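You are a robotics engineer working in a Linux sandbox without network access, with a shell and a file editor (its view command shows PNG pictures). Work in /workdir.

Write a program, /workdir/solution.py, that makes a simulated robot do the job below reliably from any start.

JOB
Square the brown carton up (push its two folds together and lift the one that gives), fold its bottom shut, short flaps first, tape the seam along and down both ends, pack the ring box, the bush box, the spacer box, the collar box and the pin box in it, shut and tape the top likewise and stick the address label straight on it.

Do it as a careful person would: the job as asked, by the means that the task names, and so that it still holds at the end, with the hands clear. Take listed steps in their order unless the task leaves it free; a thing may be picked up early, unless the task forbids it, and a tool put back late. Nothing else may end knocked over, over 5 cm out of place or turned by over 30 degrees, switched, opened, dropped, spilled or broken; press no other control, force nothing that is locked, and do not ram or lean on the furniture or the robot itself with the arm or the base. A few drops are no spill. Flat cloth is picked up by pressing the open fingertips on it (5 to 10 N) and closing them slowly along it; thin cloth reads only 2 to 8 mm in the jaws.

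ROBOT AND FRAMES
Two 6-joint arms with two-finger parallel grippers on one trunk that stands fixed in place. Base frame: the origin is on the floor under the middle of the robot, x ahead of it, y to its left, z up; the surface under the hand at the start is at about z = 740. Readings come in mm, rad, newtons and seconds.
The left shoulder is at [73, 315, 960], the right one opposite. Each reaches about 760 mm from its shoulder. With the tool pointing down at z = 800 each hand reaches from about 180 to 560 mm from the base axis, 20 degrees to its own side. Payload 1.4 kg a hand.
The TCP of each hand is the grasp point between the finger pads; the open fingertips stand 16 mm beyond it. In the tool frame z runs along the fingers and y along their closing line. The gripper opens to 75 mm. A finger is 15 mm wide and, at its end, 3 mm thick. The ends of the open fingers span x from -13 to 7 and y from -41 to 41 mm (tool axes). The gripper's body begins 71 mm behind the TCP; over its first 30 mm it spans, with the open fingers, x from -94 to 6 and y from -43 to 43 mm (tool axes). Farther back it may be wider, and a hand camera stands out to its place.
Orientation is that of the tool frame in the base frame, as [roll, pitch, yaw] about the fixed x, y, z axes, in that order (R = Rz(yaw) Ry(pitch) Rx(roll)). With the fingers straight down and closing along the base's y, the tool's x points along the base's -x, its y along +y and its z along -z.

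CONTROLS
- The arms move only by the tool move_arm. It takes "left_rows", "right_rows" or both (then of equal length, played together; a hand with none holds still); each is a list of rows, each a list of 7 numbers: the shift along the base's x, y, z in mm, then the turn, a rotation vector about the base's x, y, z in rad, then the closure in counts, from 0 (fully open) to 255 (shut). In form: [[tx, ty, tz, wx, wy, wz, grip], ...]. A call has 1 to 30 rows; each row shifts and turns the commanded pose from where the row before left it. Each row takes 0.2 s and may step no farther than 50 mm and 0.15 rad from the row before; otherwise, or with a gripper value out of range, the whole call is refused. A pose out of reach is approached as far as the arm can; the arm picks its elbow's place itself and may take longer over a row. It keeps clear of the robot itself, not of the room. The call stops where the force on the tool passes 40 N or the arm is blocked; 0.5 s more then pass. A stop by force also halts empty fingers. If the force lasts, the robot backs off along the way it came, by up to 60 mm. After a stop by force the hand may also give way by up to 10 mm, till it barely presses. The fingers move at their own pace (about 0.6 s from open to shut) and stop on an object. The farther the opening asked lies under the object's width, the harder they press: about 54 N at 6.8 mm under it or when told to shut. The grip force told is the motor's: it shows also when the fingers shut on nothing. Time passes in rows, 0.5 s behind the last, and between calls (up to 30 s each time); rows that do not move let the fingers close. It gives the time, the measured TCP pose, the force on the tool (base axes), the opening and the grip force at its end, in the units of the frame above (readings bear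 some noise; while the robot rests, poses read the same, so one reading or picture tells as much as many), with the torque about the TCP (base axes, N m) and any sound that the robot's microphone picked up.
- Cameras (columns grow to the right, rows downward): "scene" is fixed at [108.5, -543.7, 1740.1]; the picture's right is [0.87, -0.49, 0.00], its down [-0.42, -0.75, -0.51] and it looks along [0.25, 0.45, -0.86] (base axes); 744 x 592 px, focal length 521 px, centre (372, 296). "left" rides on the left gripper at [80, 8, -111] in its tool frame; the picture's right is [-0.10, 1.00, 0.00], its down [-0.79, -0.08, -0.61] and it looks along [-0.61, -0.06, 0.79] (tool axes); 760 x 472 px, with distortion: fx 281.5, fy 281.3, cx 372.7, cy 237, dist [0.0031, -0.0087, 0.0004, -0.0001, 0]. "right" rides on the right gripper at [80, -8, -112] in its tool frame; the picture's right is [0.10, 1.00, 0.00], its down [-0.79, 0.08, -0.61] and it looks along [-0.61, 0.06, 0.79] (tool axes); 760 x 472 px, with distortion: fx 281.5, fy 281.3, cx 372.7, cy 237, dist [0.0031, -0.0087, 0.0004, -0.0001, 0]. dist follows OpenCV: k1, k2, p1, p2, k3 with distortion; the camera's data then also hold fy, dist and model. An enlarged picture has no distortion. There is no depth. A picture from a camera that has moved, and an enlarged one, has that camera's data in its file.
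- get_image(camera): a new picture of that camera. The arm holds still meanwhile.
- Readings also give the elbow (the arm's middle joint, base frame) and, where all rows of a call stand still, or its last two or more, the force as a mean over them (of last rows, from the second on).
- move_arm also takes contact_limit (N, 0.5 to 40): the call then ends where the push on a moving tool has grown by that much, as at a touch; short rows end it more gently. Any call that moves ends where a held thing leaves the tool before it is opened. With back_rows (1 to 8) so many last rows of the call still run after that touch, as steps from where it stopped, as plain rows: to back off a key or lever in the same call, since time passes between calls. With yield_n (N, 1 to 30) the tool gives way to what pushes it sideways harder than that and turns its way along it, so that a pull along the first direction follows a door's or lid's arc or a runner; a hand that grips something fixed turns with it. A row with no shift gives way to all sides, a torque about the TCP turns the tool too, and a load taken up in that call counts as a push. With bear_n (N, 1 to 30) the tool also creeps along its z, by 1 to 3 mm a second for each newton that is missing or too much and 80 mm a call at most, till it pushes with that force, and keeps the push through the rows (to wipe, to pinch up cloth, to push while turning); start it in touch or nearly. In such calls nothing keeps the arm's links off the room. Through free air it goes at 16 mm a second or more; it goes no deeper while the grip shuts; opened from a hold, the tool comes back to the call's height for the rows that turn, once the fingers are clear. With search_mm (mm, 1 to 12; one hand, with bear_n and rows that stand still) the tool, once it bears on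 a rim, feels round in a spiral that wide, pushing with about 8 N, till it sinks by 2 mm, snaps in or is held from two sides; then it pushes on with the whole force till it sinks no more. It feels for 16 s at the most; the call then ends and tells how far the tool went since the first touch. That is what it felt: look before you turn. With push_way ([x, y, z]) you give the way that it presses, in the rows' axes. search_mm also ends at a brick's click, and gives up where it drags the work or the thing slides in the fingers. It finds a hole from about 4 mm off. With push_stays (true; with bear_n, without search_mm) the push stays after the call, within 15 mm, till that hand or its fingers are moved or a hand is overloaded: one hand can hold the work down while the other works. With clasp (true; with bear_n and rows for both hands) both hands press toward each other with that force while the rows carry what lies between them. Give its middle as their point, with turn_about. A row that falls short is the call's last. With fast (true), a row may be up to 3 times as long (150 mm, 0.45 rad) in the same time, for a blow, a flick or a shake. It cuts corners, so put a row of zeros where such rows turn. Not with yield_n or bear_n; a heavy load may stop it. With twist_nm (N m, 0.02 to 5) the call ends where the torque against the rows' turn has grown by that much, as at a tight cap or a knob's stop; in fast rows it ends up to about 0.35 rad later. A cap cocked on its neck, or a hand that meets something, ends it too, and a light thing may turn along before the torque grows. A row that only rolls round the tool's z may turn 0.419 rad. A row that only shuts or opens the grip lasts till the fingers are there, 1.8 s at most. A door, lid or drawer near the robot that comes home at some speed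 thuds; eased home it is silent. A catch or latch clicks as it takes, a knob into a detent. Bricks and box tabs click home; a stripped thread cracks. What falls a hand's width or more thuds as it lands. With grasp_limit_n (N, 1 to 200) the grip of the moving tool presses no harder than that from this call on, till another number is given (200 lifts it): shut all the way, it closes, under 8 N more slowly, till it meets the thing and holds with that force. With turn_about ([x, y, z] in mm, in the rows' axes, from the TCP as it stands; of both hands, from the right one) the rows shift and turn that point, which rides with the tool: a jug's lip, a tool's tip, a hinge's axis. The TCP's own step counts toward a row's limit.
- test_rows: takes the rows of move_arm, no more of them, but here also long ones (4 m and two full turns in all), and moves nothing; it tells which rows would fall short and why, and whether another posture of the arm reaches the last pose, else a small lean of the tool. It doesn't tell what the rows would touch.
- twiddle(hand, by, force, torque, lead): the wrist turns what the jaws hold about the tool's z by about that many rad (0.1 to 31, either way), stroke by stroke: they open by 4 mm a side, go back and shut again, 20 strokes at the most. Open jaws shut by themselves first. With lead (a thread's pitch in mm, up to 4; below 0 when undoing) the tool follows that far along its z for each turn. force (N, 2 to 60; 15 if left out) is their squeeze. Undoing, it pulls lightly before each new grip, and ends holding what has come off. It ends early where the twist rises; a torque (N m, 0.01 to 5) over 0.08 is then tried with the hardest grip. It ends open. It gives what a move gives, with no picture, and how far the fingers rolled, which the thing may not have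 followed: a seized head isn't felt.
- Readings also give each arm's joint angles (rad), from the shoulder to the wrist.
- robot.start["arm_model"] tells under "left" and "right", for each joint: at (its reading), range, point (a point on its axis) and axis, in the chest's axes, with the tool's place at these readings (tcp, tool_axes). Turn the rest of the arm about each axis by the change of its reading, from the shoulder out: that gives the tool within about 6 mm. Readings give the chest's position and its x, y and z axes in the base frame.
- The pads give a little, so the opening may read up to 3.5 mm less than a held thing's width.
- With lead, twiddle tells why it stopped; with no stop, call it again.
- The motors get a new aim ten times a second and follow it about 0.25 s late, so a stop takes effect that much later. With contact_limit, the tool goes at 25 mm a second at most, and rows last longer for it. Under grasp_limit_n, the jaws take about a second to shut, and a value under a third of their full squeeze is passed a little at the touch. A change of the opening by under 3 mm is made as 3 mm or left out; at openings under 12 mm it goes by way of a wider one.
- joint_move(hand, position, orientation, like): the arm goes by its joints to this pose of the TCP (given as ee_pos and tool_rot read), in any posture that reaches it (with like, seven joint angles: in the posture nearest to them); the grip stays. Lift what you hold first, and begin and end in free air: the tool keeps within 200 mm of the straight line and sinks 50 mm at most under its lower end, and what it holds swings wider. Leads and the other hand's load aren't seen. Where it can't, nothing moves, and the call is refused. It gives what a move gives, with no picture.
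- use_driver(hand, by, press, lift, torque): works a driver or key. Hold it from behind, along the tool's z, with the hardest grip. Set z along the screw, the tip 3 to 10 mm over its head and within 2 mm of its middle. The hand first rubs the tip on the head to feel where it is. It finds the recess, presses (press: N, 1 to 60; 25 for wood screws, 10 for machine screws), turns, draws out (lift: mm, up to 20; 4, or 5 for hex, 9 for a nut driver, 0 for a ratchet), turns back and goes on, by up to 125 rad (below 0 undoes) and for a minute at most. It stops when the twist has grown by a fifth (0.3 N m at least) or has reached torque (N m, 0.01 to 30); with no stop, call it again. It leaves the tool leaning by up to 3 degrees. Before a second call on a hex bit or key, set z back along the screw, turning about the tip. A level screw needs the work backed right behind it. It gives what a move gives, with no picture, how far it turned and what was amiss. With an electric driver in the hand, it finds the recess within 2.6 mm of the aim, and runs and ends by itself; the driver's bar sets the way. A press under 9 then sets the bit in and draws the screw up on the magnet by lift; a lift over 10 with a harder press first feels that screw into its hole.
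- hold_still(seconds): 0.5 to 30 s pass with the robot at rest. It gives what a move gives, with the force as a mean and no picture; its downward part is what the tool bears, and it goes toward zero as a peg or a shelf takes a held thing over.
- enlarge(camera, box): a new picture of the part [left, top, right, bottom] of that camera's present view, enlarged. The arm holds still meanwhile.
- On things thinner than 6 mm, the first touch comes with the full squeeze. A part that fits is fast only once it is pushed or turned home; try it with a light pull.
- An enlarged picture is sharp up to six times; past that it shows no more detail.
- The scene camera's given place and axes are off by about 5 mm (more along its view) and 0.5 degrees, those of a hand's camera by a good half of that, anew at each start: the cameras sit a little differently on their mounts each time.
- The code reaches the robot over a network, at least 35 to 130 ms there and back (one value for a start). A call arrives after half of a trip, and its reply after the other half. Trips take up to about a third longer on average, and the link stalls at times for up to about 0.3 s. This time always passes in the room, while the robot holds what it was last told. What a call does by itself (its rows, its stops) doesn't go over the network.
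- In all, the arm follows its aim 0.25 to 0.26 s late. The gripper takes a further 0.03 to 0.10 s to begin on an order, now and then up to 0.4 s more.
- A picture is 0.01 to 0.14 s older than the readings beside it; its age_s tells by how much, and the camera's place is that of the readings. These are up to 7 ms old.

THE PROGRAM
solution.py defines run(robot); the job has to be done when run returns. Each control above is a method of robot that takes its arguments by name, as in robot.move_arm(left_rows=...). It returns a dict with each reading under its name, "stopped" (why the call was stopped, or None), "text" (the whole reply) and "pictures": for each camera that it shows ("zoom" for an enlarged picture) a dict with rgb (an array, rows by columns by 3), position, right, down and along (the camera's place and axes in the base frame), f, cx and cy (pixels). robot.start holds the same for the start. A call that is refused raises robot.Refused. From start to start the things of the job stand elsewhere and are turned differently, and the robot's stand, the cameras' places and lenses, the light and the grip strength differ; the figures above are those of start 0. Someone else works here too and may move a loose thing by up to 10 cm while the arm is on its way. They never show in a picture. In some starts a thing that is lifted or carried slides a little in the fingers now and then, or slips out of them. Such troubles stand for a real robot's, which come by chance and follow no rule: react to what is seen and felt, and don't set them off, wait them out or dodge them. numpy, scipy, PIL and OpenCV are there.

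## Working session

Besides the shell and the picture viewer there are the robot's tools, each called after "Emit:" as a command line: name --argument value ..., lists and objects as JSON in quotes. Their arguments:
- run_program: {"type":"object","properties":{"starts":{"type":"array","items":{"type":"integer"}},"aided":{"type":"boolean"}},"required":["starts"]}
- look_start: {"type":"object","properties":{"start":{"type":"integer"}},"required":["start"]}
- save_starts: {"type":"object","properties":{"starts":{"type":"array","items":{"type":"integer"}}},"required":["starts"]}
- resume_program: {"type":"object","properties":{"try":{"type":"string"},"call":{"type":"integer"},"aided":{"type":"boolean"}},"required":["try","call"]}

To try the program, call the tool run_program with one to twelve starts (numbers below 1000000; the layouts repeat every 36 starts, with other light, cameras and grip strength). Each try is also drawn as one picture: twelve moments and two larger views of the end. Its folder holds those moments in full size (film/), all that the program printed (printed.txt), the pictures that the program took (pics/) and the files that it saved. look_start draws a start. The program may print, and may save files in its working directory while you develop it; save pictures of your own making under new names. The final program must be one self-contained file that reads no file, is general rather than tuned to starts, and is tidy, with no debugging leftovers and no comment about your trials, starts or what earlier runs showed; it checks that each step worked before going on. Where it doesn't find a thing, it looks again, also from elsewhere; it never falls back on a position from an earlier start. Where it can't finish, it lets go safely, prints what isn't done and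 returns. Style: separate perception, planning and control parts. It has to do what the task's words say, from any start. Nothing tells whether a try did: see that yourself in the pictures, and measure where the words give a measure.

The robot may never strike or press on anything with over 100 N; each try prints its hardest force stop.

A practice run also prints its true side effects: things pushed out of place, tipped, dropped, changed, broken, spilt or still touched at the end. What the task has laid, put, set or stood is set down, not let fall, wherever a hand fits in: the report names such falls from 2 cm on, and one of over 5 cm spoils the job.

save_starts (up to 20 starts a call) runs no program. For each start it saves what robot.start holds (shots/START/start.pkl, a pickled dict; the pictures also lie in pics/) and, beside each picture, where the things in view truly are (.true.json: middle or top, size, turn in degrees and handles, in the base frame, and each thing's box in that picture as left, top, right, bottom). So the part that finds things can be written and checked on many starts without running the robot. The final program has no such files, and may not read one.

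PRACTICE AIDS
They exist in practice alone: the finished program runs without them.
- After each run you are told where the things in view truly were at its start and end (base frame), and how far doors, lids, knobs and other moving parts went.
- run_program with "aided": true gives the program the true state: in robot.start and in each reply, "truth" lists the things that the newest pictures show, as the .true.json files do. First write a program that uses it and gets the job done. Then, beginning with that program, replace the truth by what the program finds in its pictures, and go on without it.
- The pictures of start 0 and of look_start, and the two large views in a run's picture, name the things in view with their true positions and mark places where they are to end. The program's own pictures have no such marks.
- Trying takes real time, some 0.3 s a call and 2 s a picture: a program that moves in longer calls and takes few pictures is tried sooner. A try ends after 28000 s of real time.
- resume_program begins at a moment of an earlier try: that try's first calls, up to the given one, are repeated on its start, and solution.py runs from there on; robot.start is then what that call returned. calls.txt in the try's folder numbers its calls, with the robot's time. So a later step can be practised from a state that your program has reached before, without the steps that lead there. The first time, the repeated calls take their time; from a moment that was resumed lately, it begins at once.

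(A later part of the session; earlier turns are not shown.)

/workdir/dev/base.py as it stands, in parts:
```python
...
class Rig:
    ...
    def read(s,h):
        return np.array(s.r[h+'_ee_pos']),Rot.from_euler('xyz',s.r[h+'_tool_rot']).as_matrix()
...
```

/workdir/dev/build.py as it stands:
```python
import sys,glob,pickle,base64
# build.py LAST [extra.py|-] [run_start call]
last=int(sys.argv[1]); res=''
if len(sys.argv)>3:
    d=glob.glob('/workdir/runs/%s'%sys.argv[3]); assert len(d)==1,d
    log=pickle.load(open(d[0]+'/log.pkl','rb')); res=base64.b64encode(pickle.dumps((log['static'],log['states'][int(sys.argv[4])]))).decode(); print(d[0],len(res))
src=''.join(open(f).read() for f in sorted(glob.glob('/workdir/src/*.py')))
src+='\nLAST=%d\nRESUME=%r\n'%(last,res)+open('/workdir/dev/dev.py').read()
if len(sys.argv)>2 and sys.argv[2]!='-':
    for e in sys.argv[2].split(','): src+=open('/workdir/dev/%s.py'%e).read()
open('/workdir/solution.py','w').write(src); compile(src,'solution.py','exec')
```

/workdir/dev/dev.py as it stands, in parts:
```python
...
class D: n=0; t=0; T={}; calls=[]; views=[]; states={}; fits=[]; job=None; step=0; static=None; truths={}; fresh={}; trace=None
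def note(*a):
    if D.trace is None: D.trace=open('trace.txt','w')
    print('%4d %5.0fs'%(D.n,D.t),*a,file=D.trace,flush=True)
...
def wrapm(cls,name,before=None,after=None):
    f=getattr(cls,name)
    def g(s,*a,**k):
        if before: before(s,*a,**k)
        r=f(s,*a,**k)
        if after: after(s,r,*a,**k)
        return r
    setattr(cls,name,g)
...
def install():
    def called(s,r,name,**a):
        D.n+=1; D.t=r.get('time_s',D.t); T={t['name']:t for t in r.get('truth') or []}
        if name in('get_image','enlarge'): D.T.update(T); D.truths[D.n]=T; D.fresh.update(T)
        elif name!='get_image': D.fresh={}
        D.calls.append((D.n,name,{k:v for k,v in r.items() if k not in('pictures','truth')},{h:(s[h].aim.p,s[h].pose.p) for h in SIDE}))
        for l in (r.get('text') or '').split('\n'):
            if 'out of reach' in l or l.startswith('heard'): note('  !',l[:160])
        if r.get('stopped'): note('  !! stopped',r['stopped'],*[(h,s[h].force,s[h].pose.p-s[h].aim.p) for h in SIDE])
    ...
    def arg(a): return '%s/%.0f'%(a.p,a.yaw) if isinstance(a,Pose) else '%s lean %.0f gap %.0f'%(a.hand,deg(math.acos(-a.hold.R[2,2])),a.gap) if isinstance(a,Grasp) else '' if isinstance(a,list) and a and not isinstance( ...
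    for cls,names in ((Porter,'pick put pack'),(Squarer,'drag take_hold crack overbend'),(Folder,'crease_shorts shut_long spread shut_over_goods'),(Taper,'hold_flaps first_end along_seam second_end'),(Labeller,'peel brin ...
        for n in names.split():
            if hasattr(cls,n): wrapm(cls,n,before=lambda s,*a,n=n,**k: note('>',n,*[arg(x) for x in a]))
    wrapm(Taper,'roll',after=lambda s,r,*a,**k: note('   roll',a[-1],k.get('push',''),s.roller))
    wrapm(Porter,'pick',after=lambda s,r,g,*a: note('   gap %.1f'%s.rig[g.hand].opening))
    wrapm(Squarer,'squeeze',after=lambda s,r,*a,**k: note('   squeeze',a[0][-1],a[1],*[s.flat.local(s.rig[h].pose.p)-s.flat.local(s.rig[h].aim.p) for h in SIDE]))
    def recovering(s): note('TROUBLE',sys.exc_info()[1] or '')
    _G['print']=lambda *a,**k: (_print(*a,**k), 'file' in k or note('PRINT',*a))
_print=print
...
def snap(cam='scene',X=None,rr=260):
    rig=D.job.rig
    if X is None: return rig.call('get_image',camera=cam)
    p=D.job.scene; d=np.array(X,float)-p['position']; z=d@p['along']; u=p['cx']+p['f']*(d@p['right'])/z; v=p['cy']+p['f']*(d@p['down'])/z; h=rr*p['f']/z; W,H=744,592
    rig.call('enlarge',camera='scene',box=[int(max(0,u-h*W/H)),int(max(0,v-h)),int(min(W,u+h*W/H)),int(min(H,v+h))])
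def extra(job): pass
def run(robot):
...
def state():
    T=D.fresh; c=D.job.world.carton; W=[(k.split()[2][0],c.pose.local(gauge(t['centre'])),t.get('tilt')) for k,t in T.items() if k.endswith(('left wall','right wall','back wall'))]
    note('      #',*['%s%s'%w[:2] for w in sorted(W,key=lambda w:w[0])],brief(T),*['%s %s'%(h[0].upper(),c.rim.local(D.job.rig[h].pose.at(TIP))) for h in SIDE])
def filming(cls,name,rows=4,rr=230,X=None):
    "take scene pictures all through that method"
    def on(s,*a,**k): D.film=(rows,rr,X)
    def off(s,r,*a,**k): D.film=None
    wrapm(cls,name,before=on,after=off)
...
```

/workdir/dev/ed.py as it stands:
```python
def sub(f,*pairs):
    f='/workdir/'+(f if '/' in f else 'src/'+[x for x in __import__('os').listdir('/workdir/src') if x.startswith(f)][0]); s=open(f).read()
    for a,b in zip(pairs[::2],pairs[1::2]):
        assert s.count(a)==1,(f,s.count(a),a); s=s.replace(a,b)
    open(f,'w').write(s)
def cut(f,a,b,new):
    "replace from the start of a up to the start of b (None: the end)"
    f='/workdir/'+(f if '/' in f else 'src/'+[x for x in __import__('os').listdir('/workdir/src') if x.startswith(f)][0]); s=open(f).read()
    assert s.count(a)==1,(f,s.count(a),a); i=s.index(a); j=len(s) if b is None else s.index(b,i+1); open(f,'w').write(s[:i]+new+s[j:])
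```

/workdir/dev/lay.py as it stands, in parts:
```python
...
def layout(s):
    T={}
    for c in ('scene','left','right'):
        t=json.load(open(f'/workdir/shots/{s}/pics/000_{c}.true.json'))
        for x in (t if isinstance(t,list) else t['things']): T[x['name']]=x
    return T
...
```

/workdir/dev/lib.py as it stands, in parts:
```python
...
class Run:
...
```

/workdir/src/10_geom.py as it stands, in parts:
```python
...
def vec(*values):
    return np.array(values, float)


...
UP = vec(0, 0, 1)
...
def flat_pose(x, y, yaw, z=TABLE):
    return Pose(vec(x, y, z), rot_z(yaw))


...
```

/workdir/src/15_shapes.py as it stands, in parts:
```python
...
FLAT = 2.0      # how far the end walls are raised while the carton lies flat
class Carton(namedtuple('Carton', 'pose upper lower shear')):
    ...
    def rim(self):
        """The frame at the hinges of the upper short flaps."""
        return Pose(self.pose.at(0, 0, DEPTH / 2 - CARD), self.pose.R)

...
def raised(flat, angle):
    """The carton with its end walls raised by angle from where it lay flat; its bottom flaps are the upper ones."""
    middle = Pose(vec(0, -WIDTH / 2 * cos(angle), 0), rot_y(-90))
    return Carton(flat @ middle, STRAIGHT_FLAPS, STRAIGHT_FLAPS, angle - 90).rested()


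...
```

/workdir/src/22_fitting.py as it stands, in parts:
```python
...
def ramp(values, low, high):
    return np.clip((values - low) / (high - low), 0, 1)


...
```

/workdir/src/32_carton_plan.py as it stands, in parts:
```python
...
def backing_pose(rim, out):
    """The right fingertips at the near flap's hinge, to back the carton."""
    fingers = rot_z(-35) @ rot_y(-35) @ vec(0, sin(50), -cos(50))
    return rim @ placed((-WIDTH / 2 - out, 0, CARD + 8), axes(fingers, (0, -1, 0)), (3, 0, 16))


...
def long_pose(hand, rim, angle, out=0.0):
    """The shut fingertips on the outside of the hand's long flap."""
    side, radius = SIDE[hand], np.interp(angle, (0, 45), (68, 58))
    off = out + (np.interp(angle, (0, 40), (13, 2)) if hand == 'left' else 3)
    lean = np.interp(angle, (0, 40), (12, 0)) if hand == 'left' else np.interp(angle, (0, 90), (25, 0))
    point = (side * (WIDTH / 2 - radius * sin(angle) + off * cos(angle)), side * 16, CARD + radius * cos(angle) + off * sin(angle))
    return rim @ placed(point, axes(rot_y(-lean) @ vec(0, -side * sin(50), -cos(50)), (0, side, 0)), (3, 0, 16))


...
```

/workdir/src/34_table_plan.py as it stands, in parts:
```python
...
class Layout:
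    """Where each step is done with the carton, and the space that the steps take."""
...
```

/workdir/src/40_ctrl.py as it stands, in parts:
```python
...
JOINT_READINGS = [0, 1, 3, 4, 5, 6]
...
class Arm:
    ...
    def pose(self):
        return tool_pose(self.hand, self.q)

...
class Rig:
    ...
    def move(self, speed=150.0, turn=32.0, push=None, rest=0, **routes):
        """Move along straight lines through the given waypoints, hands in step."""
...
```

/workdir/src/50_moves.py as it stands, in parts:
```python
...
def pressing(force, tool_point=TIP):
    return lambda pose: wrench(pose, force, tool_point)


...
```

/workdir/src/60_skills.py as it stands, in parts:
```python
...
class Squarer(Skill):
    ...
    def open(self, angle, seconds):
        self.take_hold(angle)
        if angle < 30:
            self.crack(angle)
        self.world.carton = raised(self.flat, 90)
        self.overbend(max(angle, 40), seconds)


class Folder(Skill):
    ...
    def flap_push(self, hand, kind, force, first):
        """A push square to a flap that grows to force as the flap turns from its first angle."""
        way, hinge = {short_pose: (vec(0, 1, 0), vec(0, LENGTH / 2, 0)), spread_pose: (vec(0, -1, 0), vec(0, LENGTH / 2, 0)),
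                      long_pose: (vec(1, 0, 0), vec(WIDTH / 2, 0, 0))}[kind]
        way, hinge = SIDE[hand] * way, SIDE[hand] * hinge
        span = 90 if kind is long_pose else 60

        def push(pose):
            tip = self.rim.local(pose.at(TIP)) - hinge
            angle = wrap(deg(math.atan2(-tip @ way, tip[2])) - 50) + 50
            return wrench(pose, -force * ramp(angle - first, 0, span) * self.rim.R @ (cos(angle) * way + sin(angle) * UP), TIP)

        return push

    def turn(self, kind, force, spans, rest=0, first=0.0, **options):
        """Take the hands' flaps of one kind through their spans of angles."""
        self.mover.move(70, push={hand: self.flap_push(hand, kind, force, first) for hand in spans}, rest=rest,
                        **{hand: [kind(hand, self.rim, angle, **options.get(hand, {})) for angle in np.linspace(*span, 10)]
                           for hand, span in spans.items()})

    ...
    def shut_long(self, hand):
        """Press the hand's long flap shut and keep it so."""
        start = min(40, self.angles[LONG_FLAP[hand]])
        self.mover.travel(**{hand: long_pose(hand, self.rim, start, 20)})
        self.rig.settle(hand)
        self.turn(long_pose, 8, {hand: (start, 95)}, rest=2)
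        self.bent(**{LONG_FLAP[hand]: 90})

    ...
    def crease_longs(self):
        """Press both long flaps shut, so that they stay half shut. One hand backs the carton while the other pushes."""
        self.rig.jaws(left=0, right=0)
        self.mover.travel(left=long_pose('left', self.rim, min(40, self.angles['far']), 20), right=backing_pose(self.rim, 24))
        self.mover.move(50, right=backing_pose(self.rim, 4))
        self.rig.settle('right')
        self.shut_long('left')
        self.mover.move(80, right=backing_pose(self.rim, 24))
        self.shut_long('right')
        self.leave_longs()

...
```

View /workdir/view/a.png

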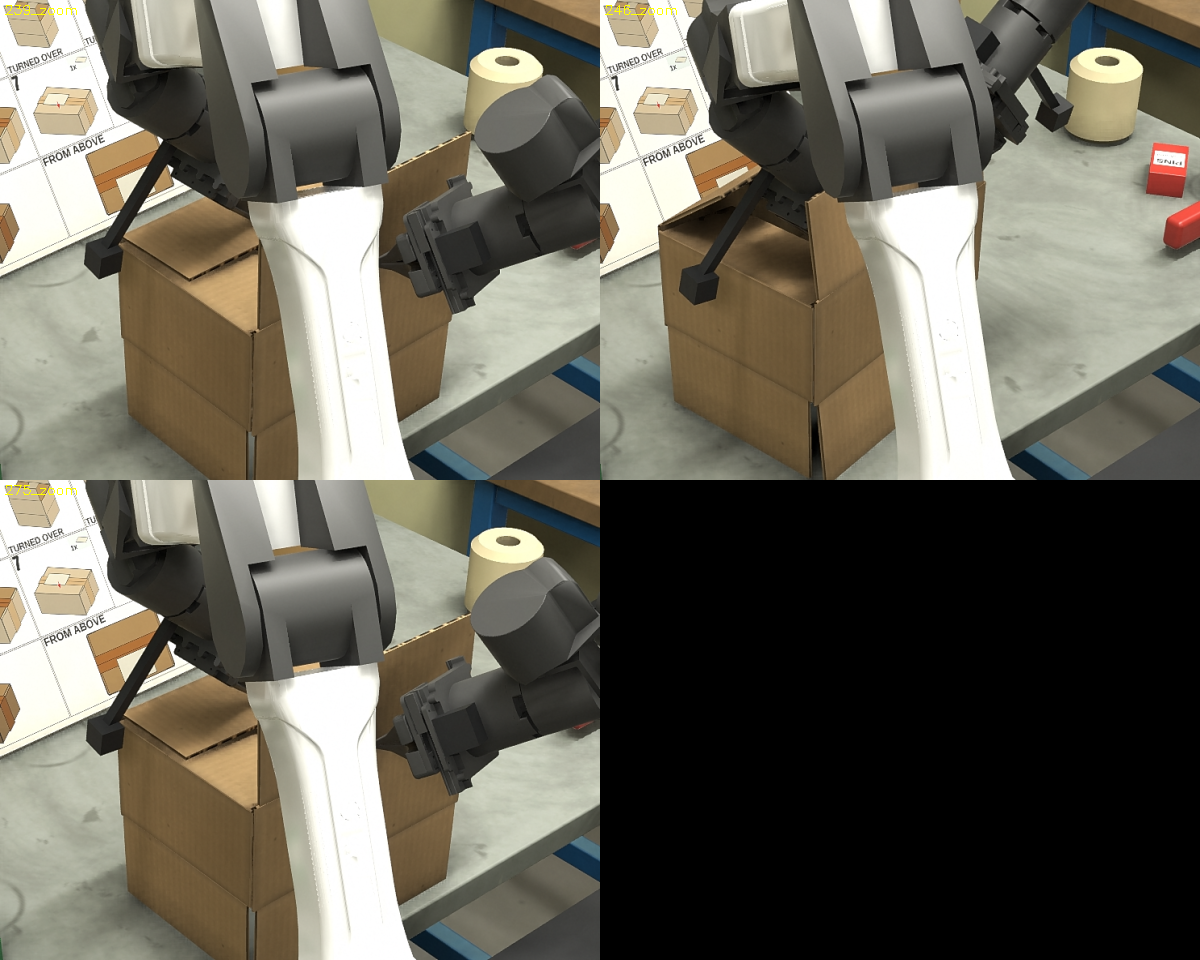

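```bash
cd /workdir; cat > /tmp/e.py <<'EOF'
exec(open('/workdir/dev/ed.py').read())
sub('60', '''        span = 90 if kind is long_pose else 60
''', '''        turns, shares = ((0, 18, 90), (0, 0.5, 1)) if kind is long_pose else ((0, 60), (0, 1))
''', "-force * ramp(angle - first, 0, span) *", "-force * np.interp(angle - first, turns, shares) *",
'''        self.mover.move(80, right=backing_pose(self.rim, 24))
''', '''        self.mover.move(80, push={'left': pressing(self.rim.R @ vec(-2, 0, -19))}, left=self.rig['left'].aim, right=backing_pose(self.rim, 24))
''', "self.turn(long_pose, 8, {hand: (start, 95)}, rest=2)", "self.turn(long_pose, 8, {hand: (start, 95)}, rest=2, first=start - 2)")
sub('32', "np.interp(angle, (0, 45), (68, 58))", "np.interp(angle, (20, 70), (70, 62))")
sub('dev/dev.py', "        D.n+=1; D.t=r.get('time_s',D.t);", "        D.n+=1; D.t=r.get('time_s',D.t); D.t0=getattr(D,'t0',None) or D.t\n        if D.t-D.t0>CAP or D.troubles>MAXT: raise RuntimeError('dev cap')\n       ",
"def extra(job): pass", "CAP=2500; MAXT=3; D.troubles=0\ndef extra(job): pass",
"_G['print']=lambda *a,**k: (_print(*a,**k), 'file' in k or note('PRINT',*a))", "_G['print']=lambda *a,**k: (_print(*a,**k), 'file' in k or (note('PRINT',*a),setattr(D,'troubles',D.troubles+1)))")
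EOF
python3 /tmp/e.py; grep -n "dev cap" -A2 dev/dev.py; cat > dev/x1.py <<'EOF'
MAXT=0
def extra(job):
    W=job.world; c=W.carton; W.carton=raised(flat_pose(*job.layout.squaring),FLAT); job.layout=Layout(W); W.carton=c
    wrapm(Taper,'roll',after=lambda s,r,*a,**k: (snap(X=W.carton.pose.p+50*UP,rr=200),state()))
    filming(Folder,'turn',2,200)
    def chk(s,r,*a,**k):
        if min(W.carton.upper['near'],W.carton.upper['far'])<20: raise RuntimeError('flap')
    wrapm(Eyes,'locate_flaps',after=lambda s,r,*a,**k: D.step==3 and chk(s,r))
EOF
python3 dev/build.py 5 x1 063_start1 194
```

```text
54:        if D.t-D.t0>CAP or D.troubles>MAXT: raise RuntimeError('dev cap')
55-        T={t['name']:t for t in r.get('truth') or []}
56-        if name in('get_image','enlarge'): D.T.update(T); D.truths[D.n]=T; D.fresh.update(T)
/workdir/runs/063_start1 117608
```

Emit:
resume_program --try "063_start1" --call 194 --aided true

```text
start 1: the program ran to its end; ended at 383 s after 31 calls; force stops 1, the hardest at 40 N; side effects: order carton front bottom is still touched; order carton left bottom is still touched; order carton back bottom is still touched; picture: runs/070_start1/film.png
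truly, at the start (base frame, mm): brown carton middle [441.0, 65.0, 742.0], turned -90.0 degrees; ring box middle [463.0, 315.0, 760.0], turned 2.0 degrees; brown carton inside top [397.0, 65.0, 828.0], turned -90.0 degrees; bush box middle [372.0, 427.0, 757.0], turned 162.0 degrees; spacer box middle [546.0, 300.0, 755.0], turned 70.0 degrees; collar box middle [467.0, 410.0, 756.0], turned 5.0 degrees; pin box middle [531.0, -488.0, 754.0], turned 36.0 degrees; address label middle [664.0, 286.0, 815.0], turned -88.0 degrees; brown carton back bottom flap middle [347.0, -105.0, 752.0], turned to 0.0 degrees (shut 90.0, open 0.0); brown carton front bottom flap middle [347.0, 65.0, 742.0], turned to 0.0 degrees (shut 90.0, open 0.0); brown carton right bottom flap middle [350.0, -140.0, 745.0], turned to -0.0 degrees (shut 90.0, open 0.0); brown carton left bottom flap middle [352.0, 100.0, 749.0], turned to 0.0 degrees (shut 90.0, open 0.0); brown carton back wall middle [440.0, -105.0, 752.0], turned to 178.0 degrees (shut 90.0, open 0.0); brown carton left wall middle [441.0, 100.0, 749.0], turned to 2.0 degrees (shut 90.0, open 0.0); brown carton back top flap middle [534.0, -106.0, 752.0], turned to 0.0 degrees (shut 90.0, open 0.0); brown carton front top flap middle [535.0, 64.0, 742.0], turned to 0.0 degrees (shut 90.0, open 0.0)
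truly, at the end (base frame, mm): brown carton middle [382.0, 44.0, 876.0], turned -82.0 degrees; ring box middle [376.0, 533.0, 760.0], turned 1.0 degrees; brown carton inside top [468.0, 55.0, 921.0], turned -82.0 degrees; bush box middle [372.0, 427.0, 757.0], turned 162.0 degrees; spacer box middle [546.0, 300.0, 755.0], turned 70.0 degrees; collar box middle [467.0, 410.0, 756.0], turned 5.0 degrees; pin box middle [531.0, -488.0, 754.0], turned 36.0 degrees; address label middle [664.0, 286.0, 815.0], turned -88.0 degrees; brown carton left bottom flap middle [456.0, 133.0, 906.0], turned to 113.1 degrees (shut 90.0, open 0.0); brown carton front bottom flap middle [383.0, 44.0, 970.0], turned to 1.5 degrees (shut 90.0, open 0.0); brown carton left wall middle [452.0, 173.0, 876.0], turned to 87.7 degrees (shut 90.0, open 0.0); brown carton back bottom flap middle [513.0, 55.0, 935.0], turned to 79.3 degrees (shut 90.0, open 0.0); brown carton right bottom flap middle [481.0, -26.0, 920.0], turned to 94.0 degrees (shut 90.0, open 0.0); brown carton back wall middle [555.0, 61.0, 876.0], turned to 92.3 degrees (shut 90.0, open 0.0); brown carton front top flap middle [382.0, 44.0, 783.0], turned to -0.2 degrees (shut 90.0, open 0.0); brown carton left top flap middle [452.0, 172.0, 787.0], turned to 1.2 degrees (shut 90.0, open 0.0)
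truly, parts that move: brown carton back bottom flap turns from 90 (shut) to 0 (open) degrees: 0 at the start, -1.5 to 90.4 on the way, 79.3 at the end; brown carton front bottom flap turns from 90 (shut) to 0 (open) degrees: 0 at the start, -1.3 to 2.2 on the way, 1.5 at the end; brown carton right bottom flap turns from 90 (shut) to 0 (open) degrees: -0 at the start, -0 to 95.7 on the way, 94 at the end; brown carton left bottom flap turns from 90 (shut) to 0 (open) degrees: 0 at the start, 0 to 120.7 on the way, 113.1 at the end; brown carton back wall turns from 90 (shut) to 0 (open) degrees: 178 at the start, 92.2 to 178 on the way, 92.3 at the end; brown carton left wall turns from 90 (shut) to 0 (open) degrees: 2 at the start, 2 to 87.8 on the way, 87.7 at the end; brown carton back top flap turns from 90 (shut) to 0 (open) degrees: 0 at the start, 0 to 1.8 on the way, 1.8 at the end; brown carton front top flap turns from 90 (shut) to 0 (open) degrees: 0 at the start, -0.2 to 2.5 on the way, -0.2 at the end
fold the bottom shut: stopped in row 2 (left hand): the force on the tool passed its limit at 40 N (the readings are from after the stop); the commanded pose is now the measured one
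^^^^^^^^^^^^^^^^^^^^^^^^^^^^^^^^^
                      for hand, path in paths.items()})
                      ^^^^^^^^^^^^^^^^^^^^^^^^^^^^^^^^^
  File "solution.py", line 3080, in send
    ok=_send(s,{h:c[i:i+rows] for h,c in commands.items()},**o); heard+=s.heard; stopped=s.stopped
  File "solution.py", line 1908, in send
    self.call('move_arm', **{hand + '_rows': part[first:first + CALL_ROWS] for hand, part in rows.items()},
    ~~~~~~~~~^^^^^^^^^^^^^^^^^^^^^^^^^^^^^^^^^^^^^^^^^^^^^^^^^^^^^^^^^^^^^^^^^^^^^^^^^^^^^^^^^^^^^^^^^^^^^^
              **options)
              ^^^^^^^^^^
  File "solution.py", line 2977, in g
    if after: after(s,r,*a,**k)
              ~~~~~^^^^^^^^^^^^
  File "solution.py", line 2988, in called
    if D.t-D.t0>CAP or D.troubles>MAXT: raise RuntimeError('dev cap')
                                        ^^^^^^^^^^^^^^^^^^^^^^^^^^^^^
RuntimeError: dev cap
```

```bash
cd /workdir; cut -c1-300 runs/070_start1/trace.txt | head -22; python3 - <<'EOF'
exec(open('/workdir/dev/lib.py').read())
R=Run('070_start1')
for n in sorted(R.calls)[-22:]:
    c=R.calls[n]
    if c[1]=='move_arm': print(n,c[2]['left_force'],c[2]['left_moment'],c[3]['left'][1]-c[3]['left'][0],np.degrees(np.array(c[2]['left_joint angles'])[JOINT_READINGS]))
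EOF
```

```text
 194     0s == 3 fold the bottom shut
 199   362s > shut_long left
 204   367s       # b[85.4 -1.9 -0. ] l[ -2.  123.   -1.2] r[  -1.2 -121.    -1.1] bb=1 fb=-1 lb=93 rb=94 ft=0 bw=92 lw=88 rw=88 L [98.1 13.6 79.2] R [-88.8   3.4  12.9]
 206   368s       # b[84.4  0.2  3. ] l[ -5.  124.1   0.7] r[  -1.2 -120.     0.9] bb=12 fb=0 lb=93 rb=94 ft=0 bw=92 lw=88 rw=88 L [75.4 13.  79.4] R [-89.9   3.   12.6]
 208   369s       # b[82.4  0.2 -0.1] l[ -5.9 124.1  -1.3] r[  -2.2 -120.    -1.1] bb=26 fb=0 lb=93 rb=94 ft=2 bw=92 lw=88 rw=88 L [54.9 13.7 70.2] R [-90.9   2.9  12.2]
 210   370s       # b[82.4  0.2 -0.1] l[ -5.9 124.1  -1.3] r[  -2.2 -120.    -1.1] bb=66 fb=0 lb=93 rb=94 ft=2 bw=92 lw=88 rw=88 L [23.6 14.  39.7] R [-90.9   2.9  12.2]
 212   371s       # b[82.4  0.2 -0.1] l[ -5.9 124.1  -1.3] r[  -2.2 -120.    -1.1] bb=90 fb=0 lb=93 rb=94 ft=2 bw=92 lw=88 rw=88 L [ 3.7 18.   8.4] R [-90.9   2.9  12.3]
 214   372s       # b[83.4  0.2 -0. ] l[ -5.9 124.1  -1.3] r[  -2.2 -120.    -1.1] bb=90 fb=0 lb=93 rb=94 ft=2 bw=92 lw=88 rw=88 L [19.6 10.1  7.3] R [-90.9   2.9  12.3]
 216   373s       # b[83.4  0.2 -0. ] l[ -5.9 124.1  -1.3] r[  -2.2 -120.    -1.1] bb=90 fb=0 lb=93 rb=94 ft=2 bw=92 lw=88 rw=88 L [20.9  9.5  7.3] R [-90.9   2.9  12.3]
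 217   375s > shut_long right
 222   381s       # b[83.4  0.2 -0. ] l[ -4.9 124.1  -1.3] r[  -1.2 -120.    -1.1] bb=90 fb=2 lb=93 rb=94 bt=2 bw=92 lw=88 rw=88 L [18.2 10.5  4.9] R [-89.1 -13.1  75.8]
 223   382s   !! stopped stopped in row 2 (left hand): the force on the tool passed its limit at 40 N (the readings are from after the stop); the commanded pose is now the measured one ('left', array([-1.3,  0.1,  2.1]), array([-25.6,  22.2, -53.8])) ('right', array([0.2, 0.1, 0.1]), array([-28.9,  
 224   382s       # b[119.9  24.4   0.4] l[ 19.4 138.6  -1. ] bb=90 fb=2 lb=121 rb=96 ft=-0 lt=1 bw=92 lw=88 L [ -4.6  42.1 -59.1] R [-47.9 -17.8  71.7]
 224   382s PRINT fold the bottom shut: stopped in row 2 (left hand): the force on the tool passed its limit at 40 N (the readings are from after the stop); the commanded pose is now the measured one
 224   382s > recover
 225   383s PRINT ^^^^^^^^^^^^^^^^^^^^^^^^^^^^^^^^^
                      for hand, path in paths.items()})
                      ^^^^^^^^^^^^^^^^^^^^^^^^^^^^^^^^^
  File "solution.py", line 3080, in send
    ok=_send(s,{h:c[i:i+rows] for h,c in commands.items()},**o); heard+=s.heard; stopped=s.stopped
  File "solution.py", line 1908, in send
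    self.call('move_arm', **{hand + '_rows': part[first:first + CALL_ROWS] for hand, part in rows.items()},
203 [9.8, -1.4, 3.0] [-0.02, -0.01, -0.05] [73.9  0.5 75.3] [ 19.5  33.5  62.   50.8  49.5 -61.5]
205 [12.6, -1.2, 4.6] [0.13, -0.15, 0.02] [51.9 -0.5 76. ] [ 20.1  31.1  65.   52.7  48.6 -59.9]
207 [11.3, -0.4, 4.2] [0.07, -0.2, 0.05] [32.   0.1 67.1] [ 20.4  29.4  69.1  53.3  47.2 -58.4]
209 [7.9, -1.0, 4.4] [0.05, -0.08, 0.0] [ 1.5 -0.2 37.2] [ 21.4  27.1  78.5  50.7  46.3 -56.7]
211 [7.3, 0.5, 7.5] [-0.02, 0.06, -0.05] [-18.4   3.3   6.4] [ 22.   25.9  86.7  46.4  46.6 -55.3]
213 [2.9, -1.4, 12.7] [0.0, 0.13, 0.0] [-3.2 -3.9  4.6] [ 22.   25.8  88.6  39.4  46.2 -55.2]
215 [1.8, -0.2, 11.5] [-0.04, 0.11, 0.0] [-1.9 -4.4  4.6] [ 22.   25.8  88.7  38.9  46.2 -55.2]
217 [0.9, -1.7, 20.1] [-0.21, 0.04, 0.07] [-4.5 -4.1  2.4] [ 21.8  26.   89.2  39.5  46.4 -56.1]
218 [1.7, -2.2, 21.3] [-0.16, -0.03, 0.03] [-4.9 -4.   2.3] [ 21.8  26.   89.2  39.6  46.4 -56.1]
219 [2.4, -2.0, 20.0] [-0.19, -0.01, 0.05] [-4.9 -4.   2.3] [ 21.8  26.   89.2  39.6  46.4 -56.1]
220 [1.5, -3.0, 20.8] [-0.15, 0.01, 0.04] [-4.9 -4.   2.3] [ 21.8  26.   89.2  39.6  46.4 -56.1]
221 [1.9, -1.8, 20.7] [-0.2, -0.02, 0.0] [-4.6 -3.6  2.3] [ 21.7  26.   89.2  39.6  46.4 -56.1]
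223 [-1.3, 0.1, 2.1] [0.23, -0.21, 0.07] [-25.6  22.2 -53.8] [ 21.8  29.8  92.6  43.   52.7 -56.9]
```

```bash
cd /workdir; wc -l src/*.py; ls dev; cat dev/x1.py
```

```text
   185 src/10_geom.py
   248 src/15_shapes.py
   182 src/20_views.py
   214 src/22_fitting.py
   143 src/24_things.py
   111 src/26_carton.py
    30 src/28_world.py
   143 src/30_plan.py
   252 src/32_carton_plan.py
   217 src/34_table_plan.py
   253 src/40_ctrl.py
   116 src/50_moves.py
   149 src/55_eyes.py
   383 src/60_skills.py
   305 src/70_job.py
  2931 total
ba.py
ba2.py
ba3.py
ba4.pkl
ba4.py
ba4_a.pkl
ba4_b.pkl
ba5.py
base.py
build.py
cbench.py
dev.py
e1.py
e10.py
e11.py
e2.py
e3.py
e4.py
e5.py
e6.py
e7.py
e8.py
e9.py
ed.py
kin0.py
last.py
lay.py
lib.py
mont.py
old
rect.py
summ.py
surv.py
t1.py
t10.py
t11.py
t12.py
t13.py
t14.py
t15.py
t16.py
t17.py
t18.py
t19.pkl
t19.py
t2.py
t20.py
t21.py
t22.py
t23.py
t24.py
t25.py
t26.py
t3.py
t4.py
t5.py
t6.py
t7.py
t8.py
t9.py
t_kin.py
truth.pkl
worlds.py
x1.py
zm.py
MAXT=0
def extra(job):
    W=job.world; c=W.carton; W.carton=raised(flat_pose(*job.layout.squaring),FLAT); job.layout=Layout(W); W.carton=c
    wrapm(Taper,'roll',after=lambda s,r,*a,**k: (snap(X=W.carton.pose.p+50*UP,rr=200),state()))
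    filming(Folder,'turn',2,200)
    def chk(s,r,*a,**k):
        if min(W.carton.upper['near'],W.carton.upper['far'])<20: raise RuntimeError('flap')
    wrapm(Eyes,'locate_flaps',after=lambda s,r,*a,**k: D.step==3 and chk(s,r))
```

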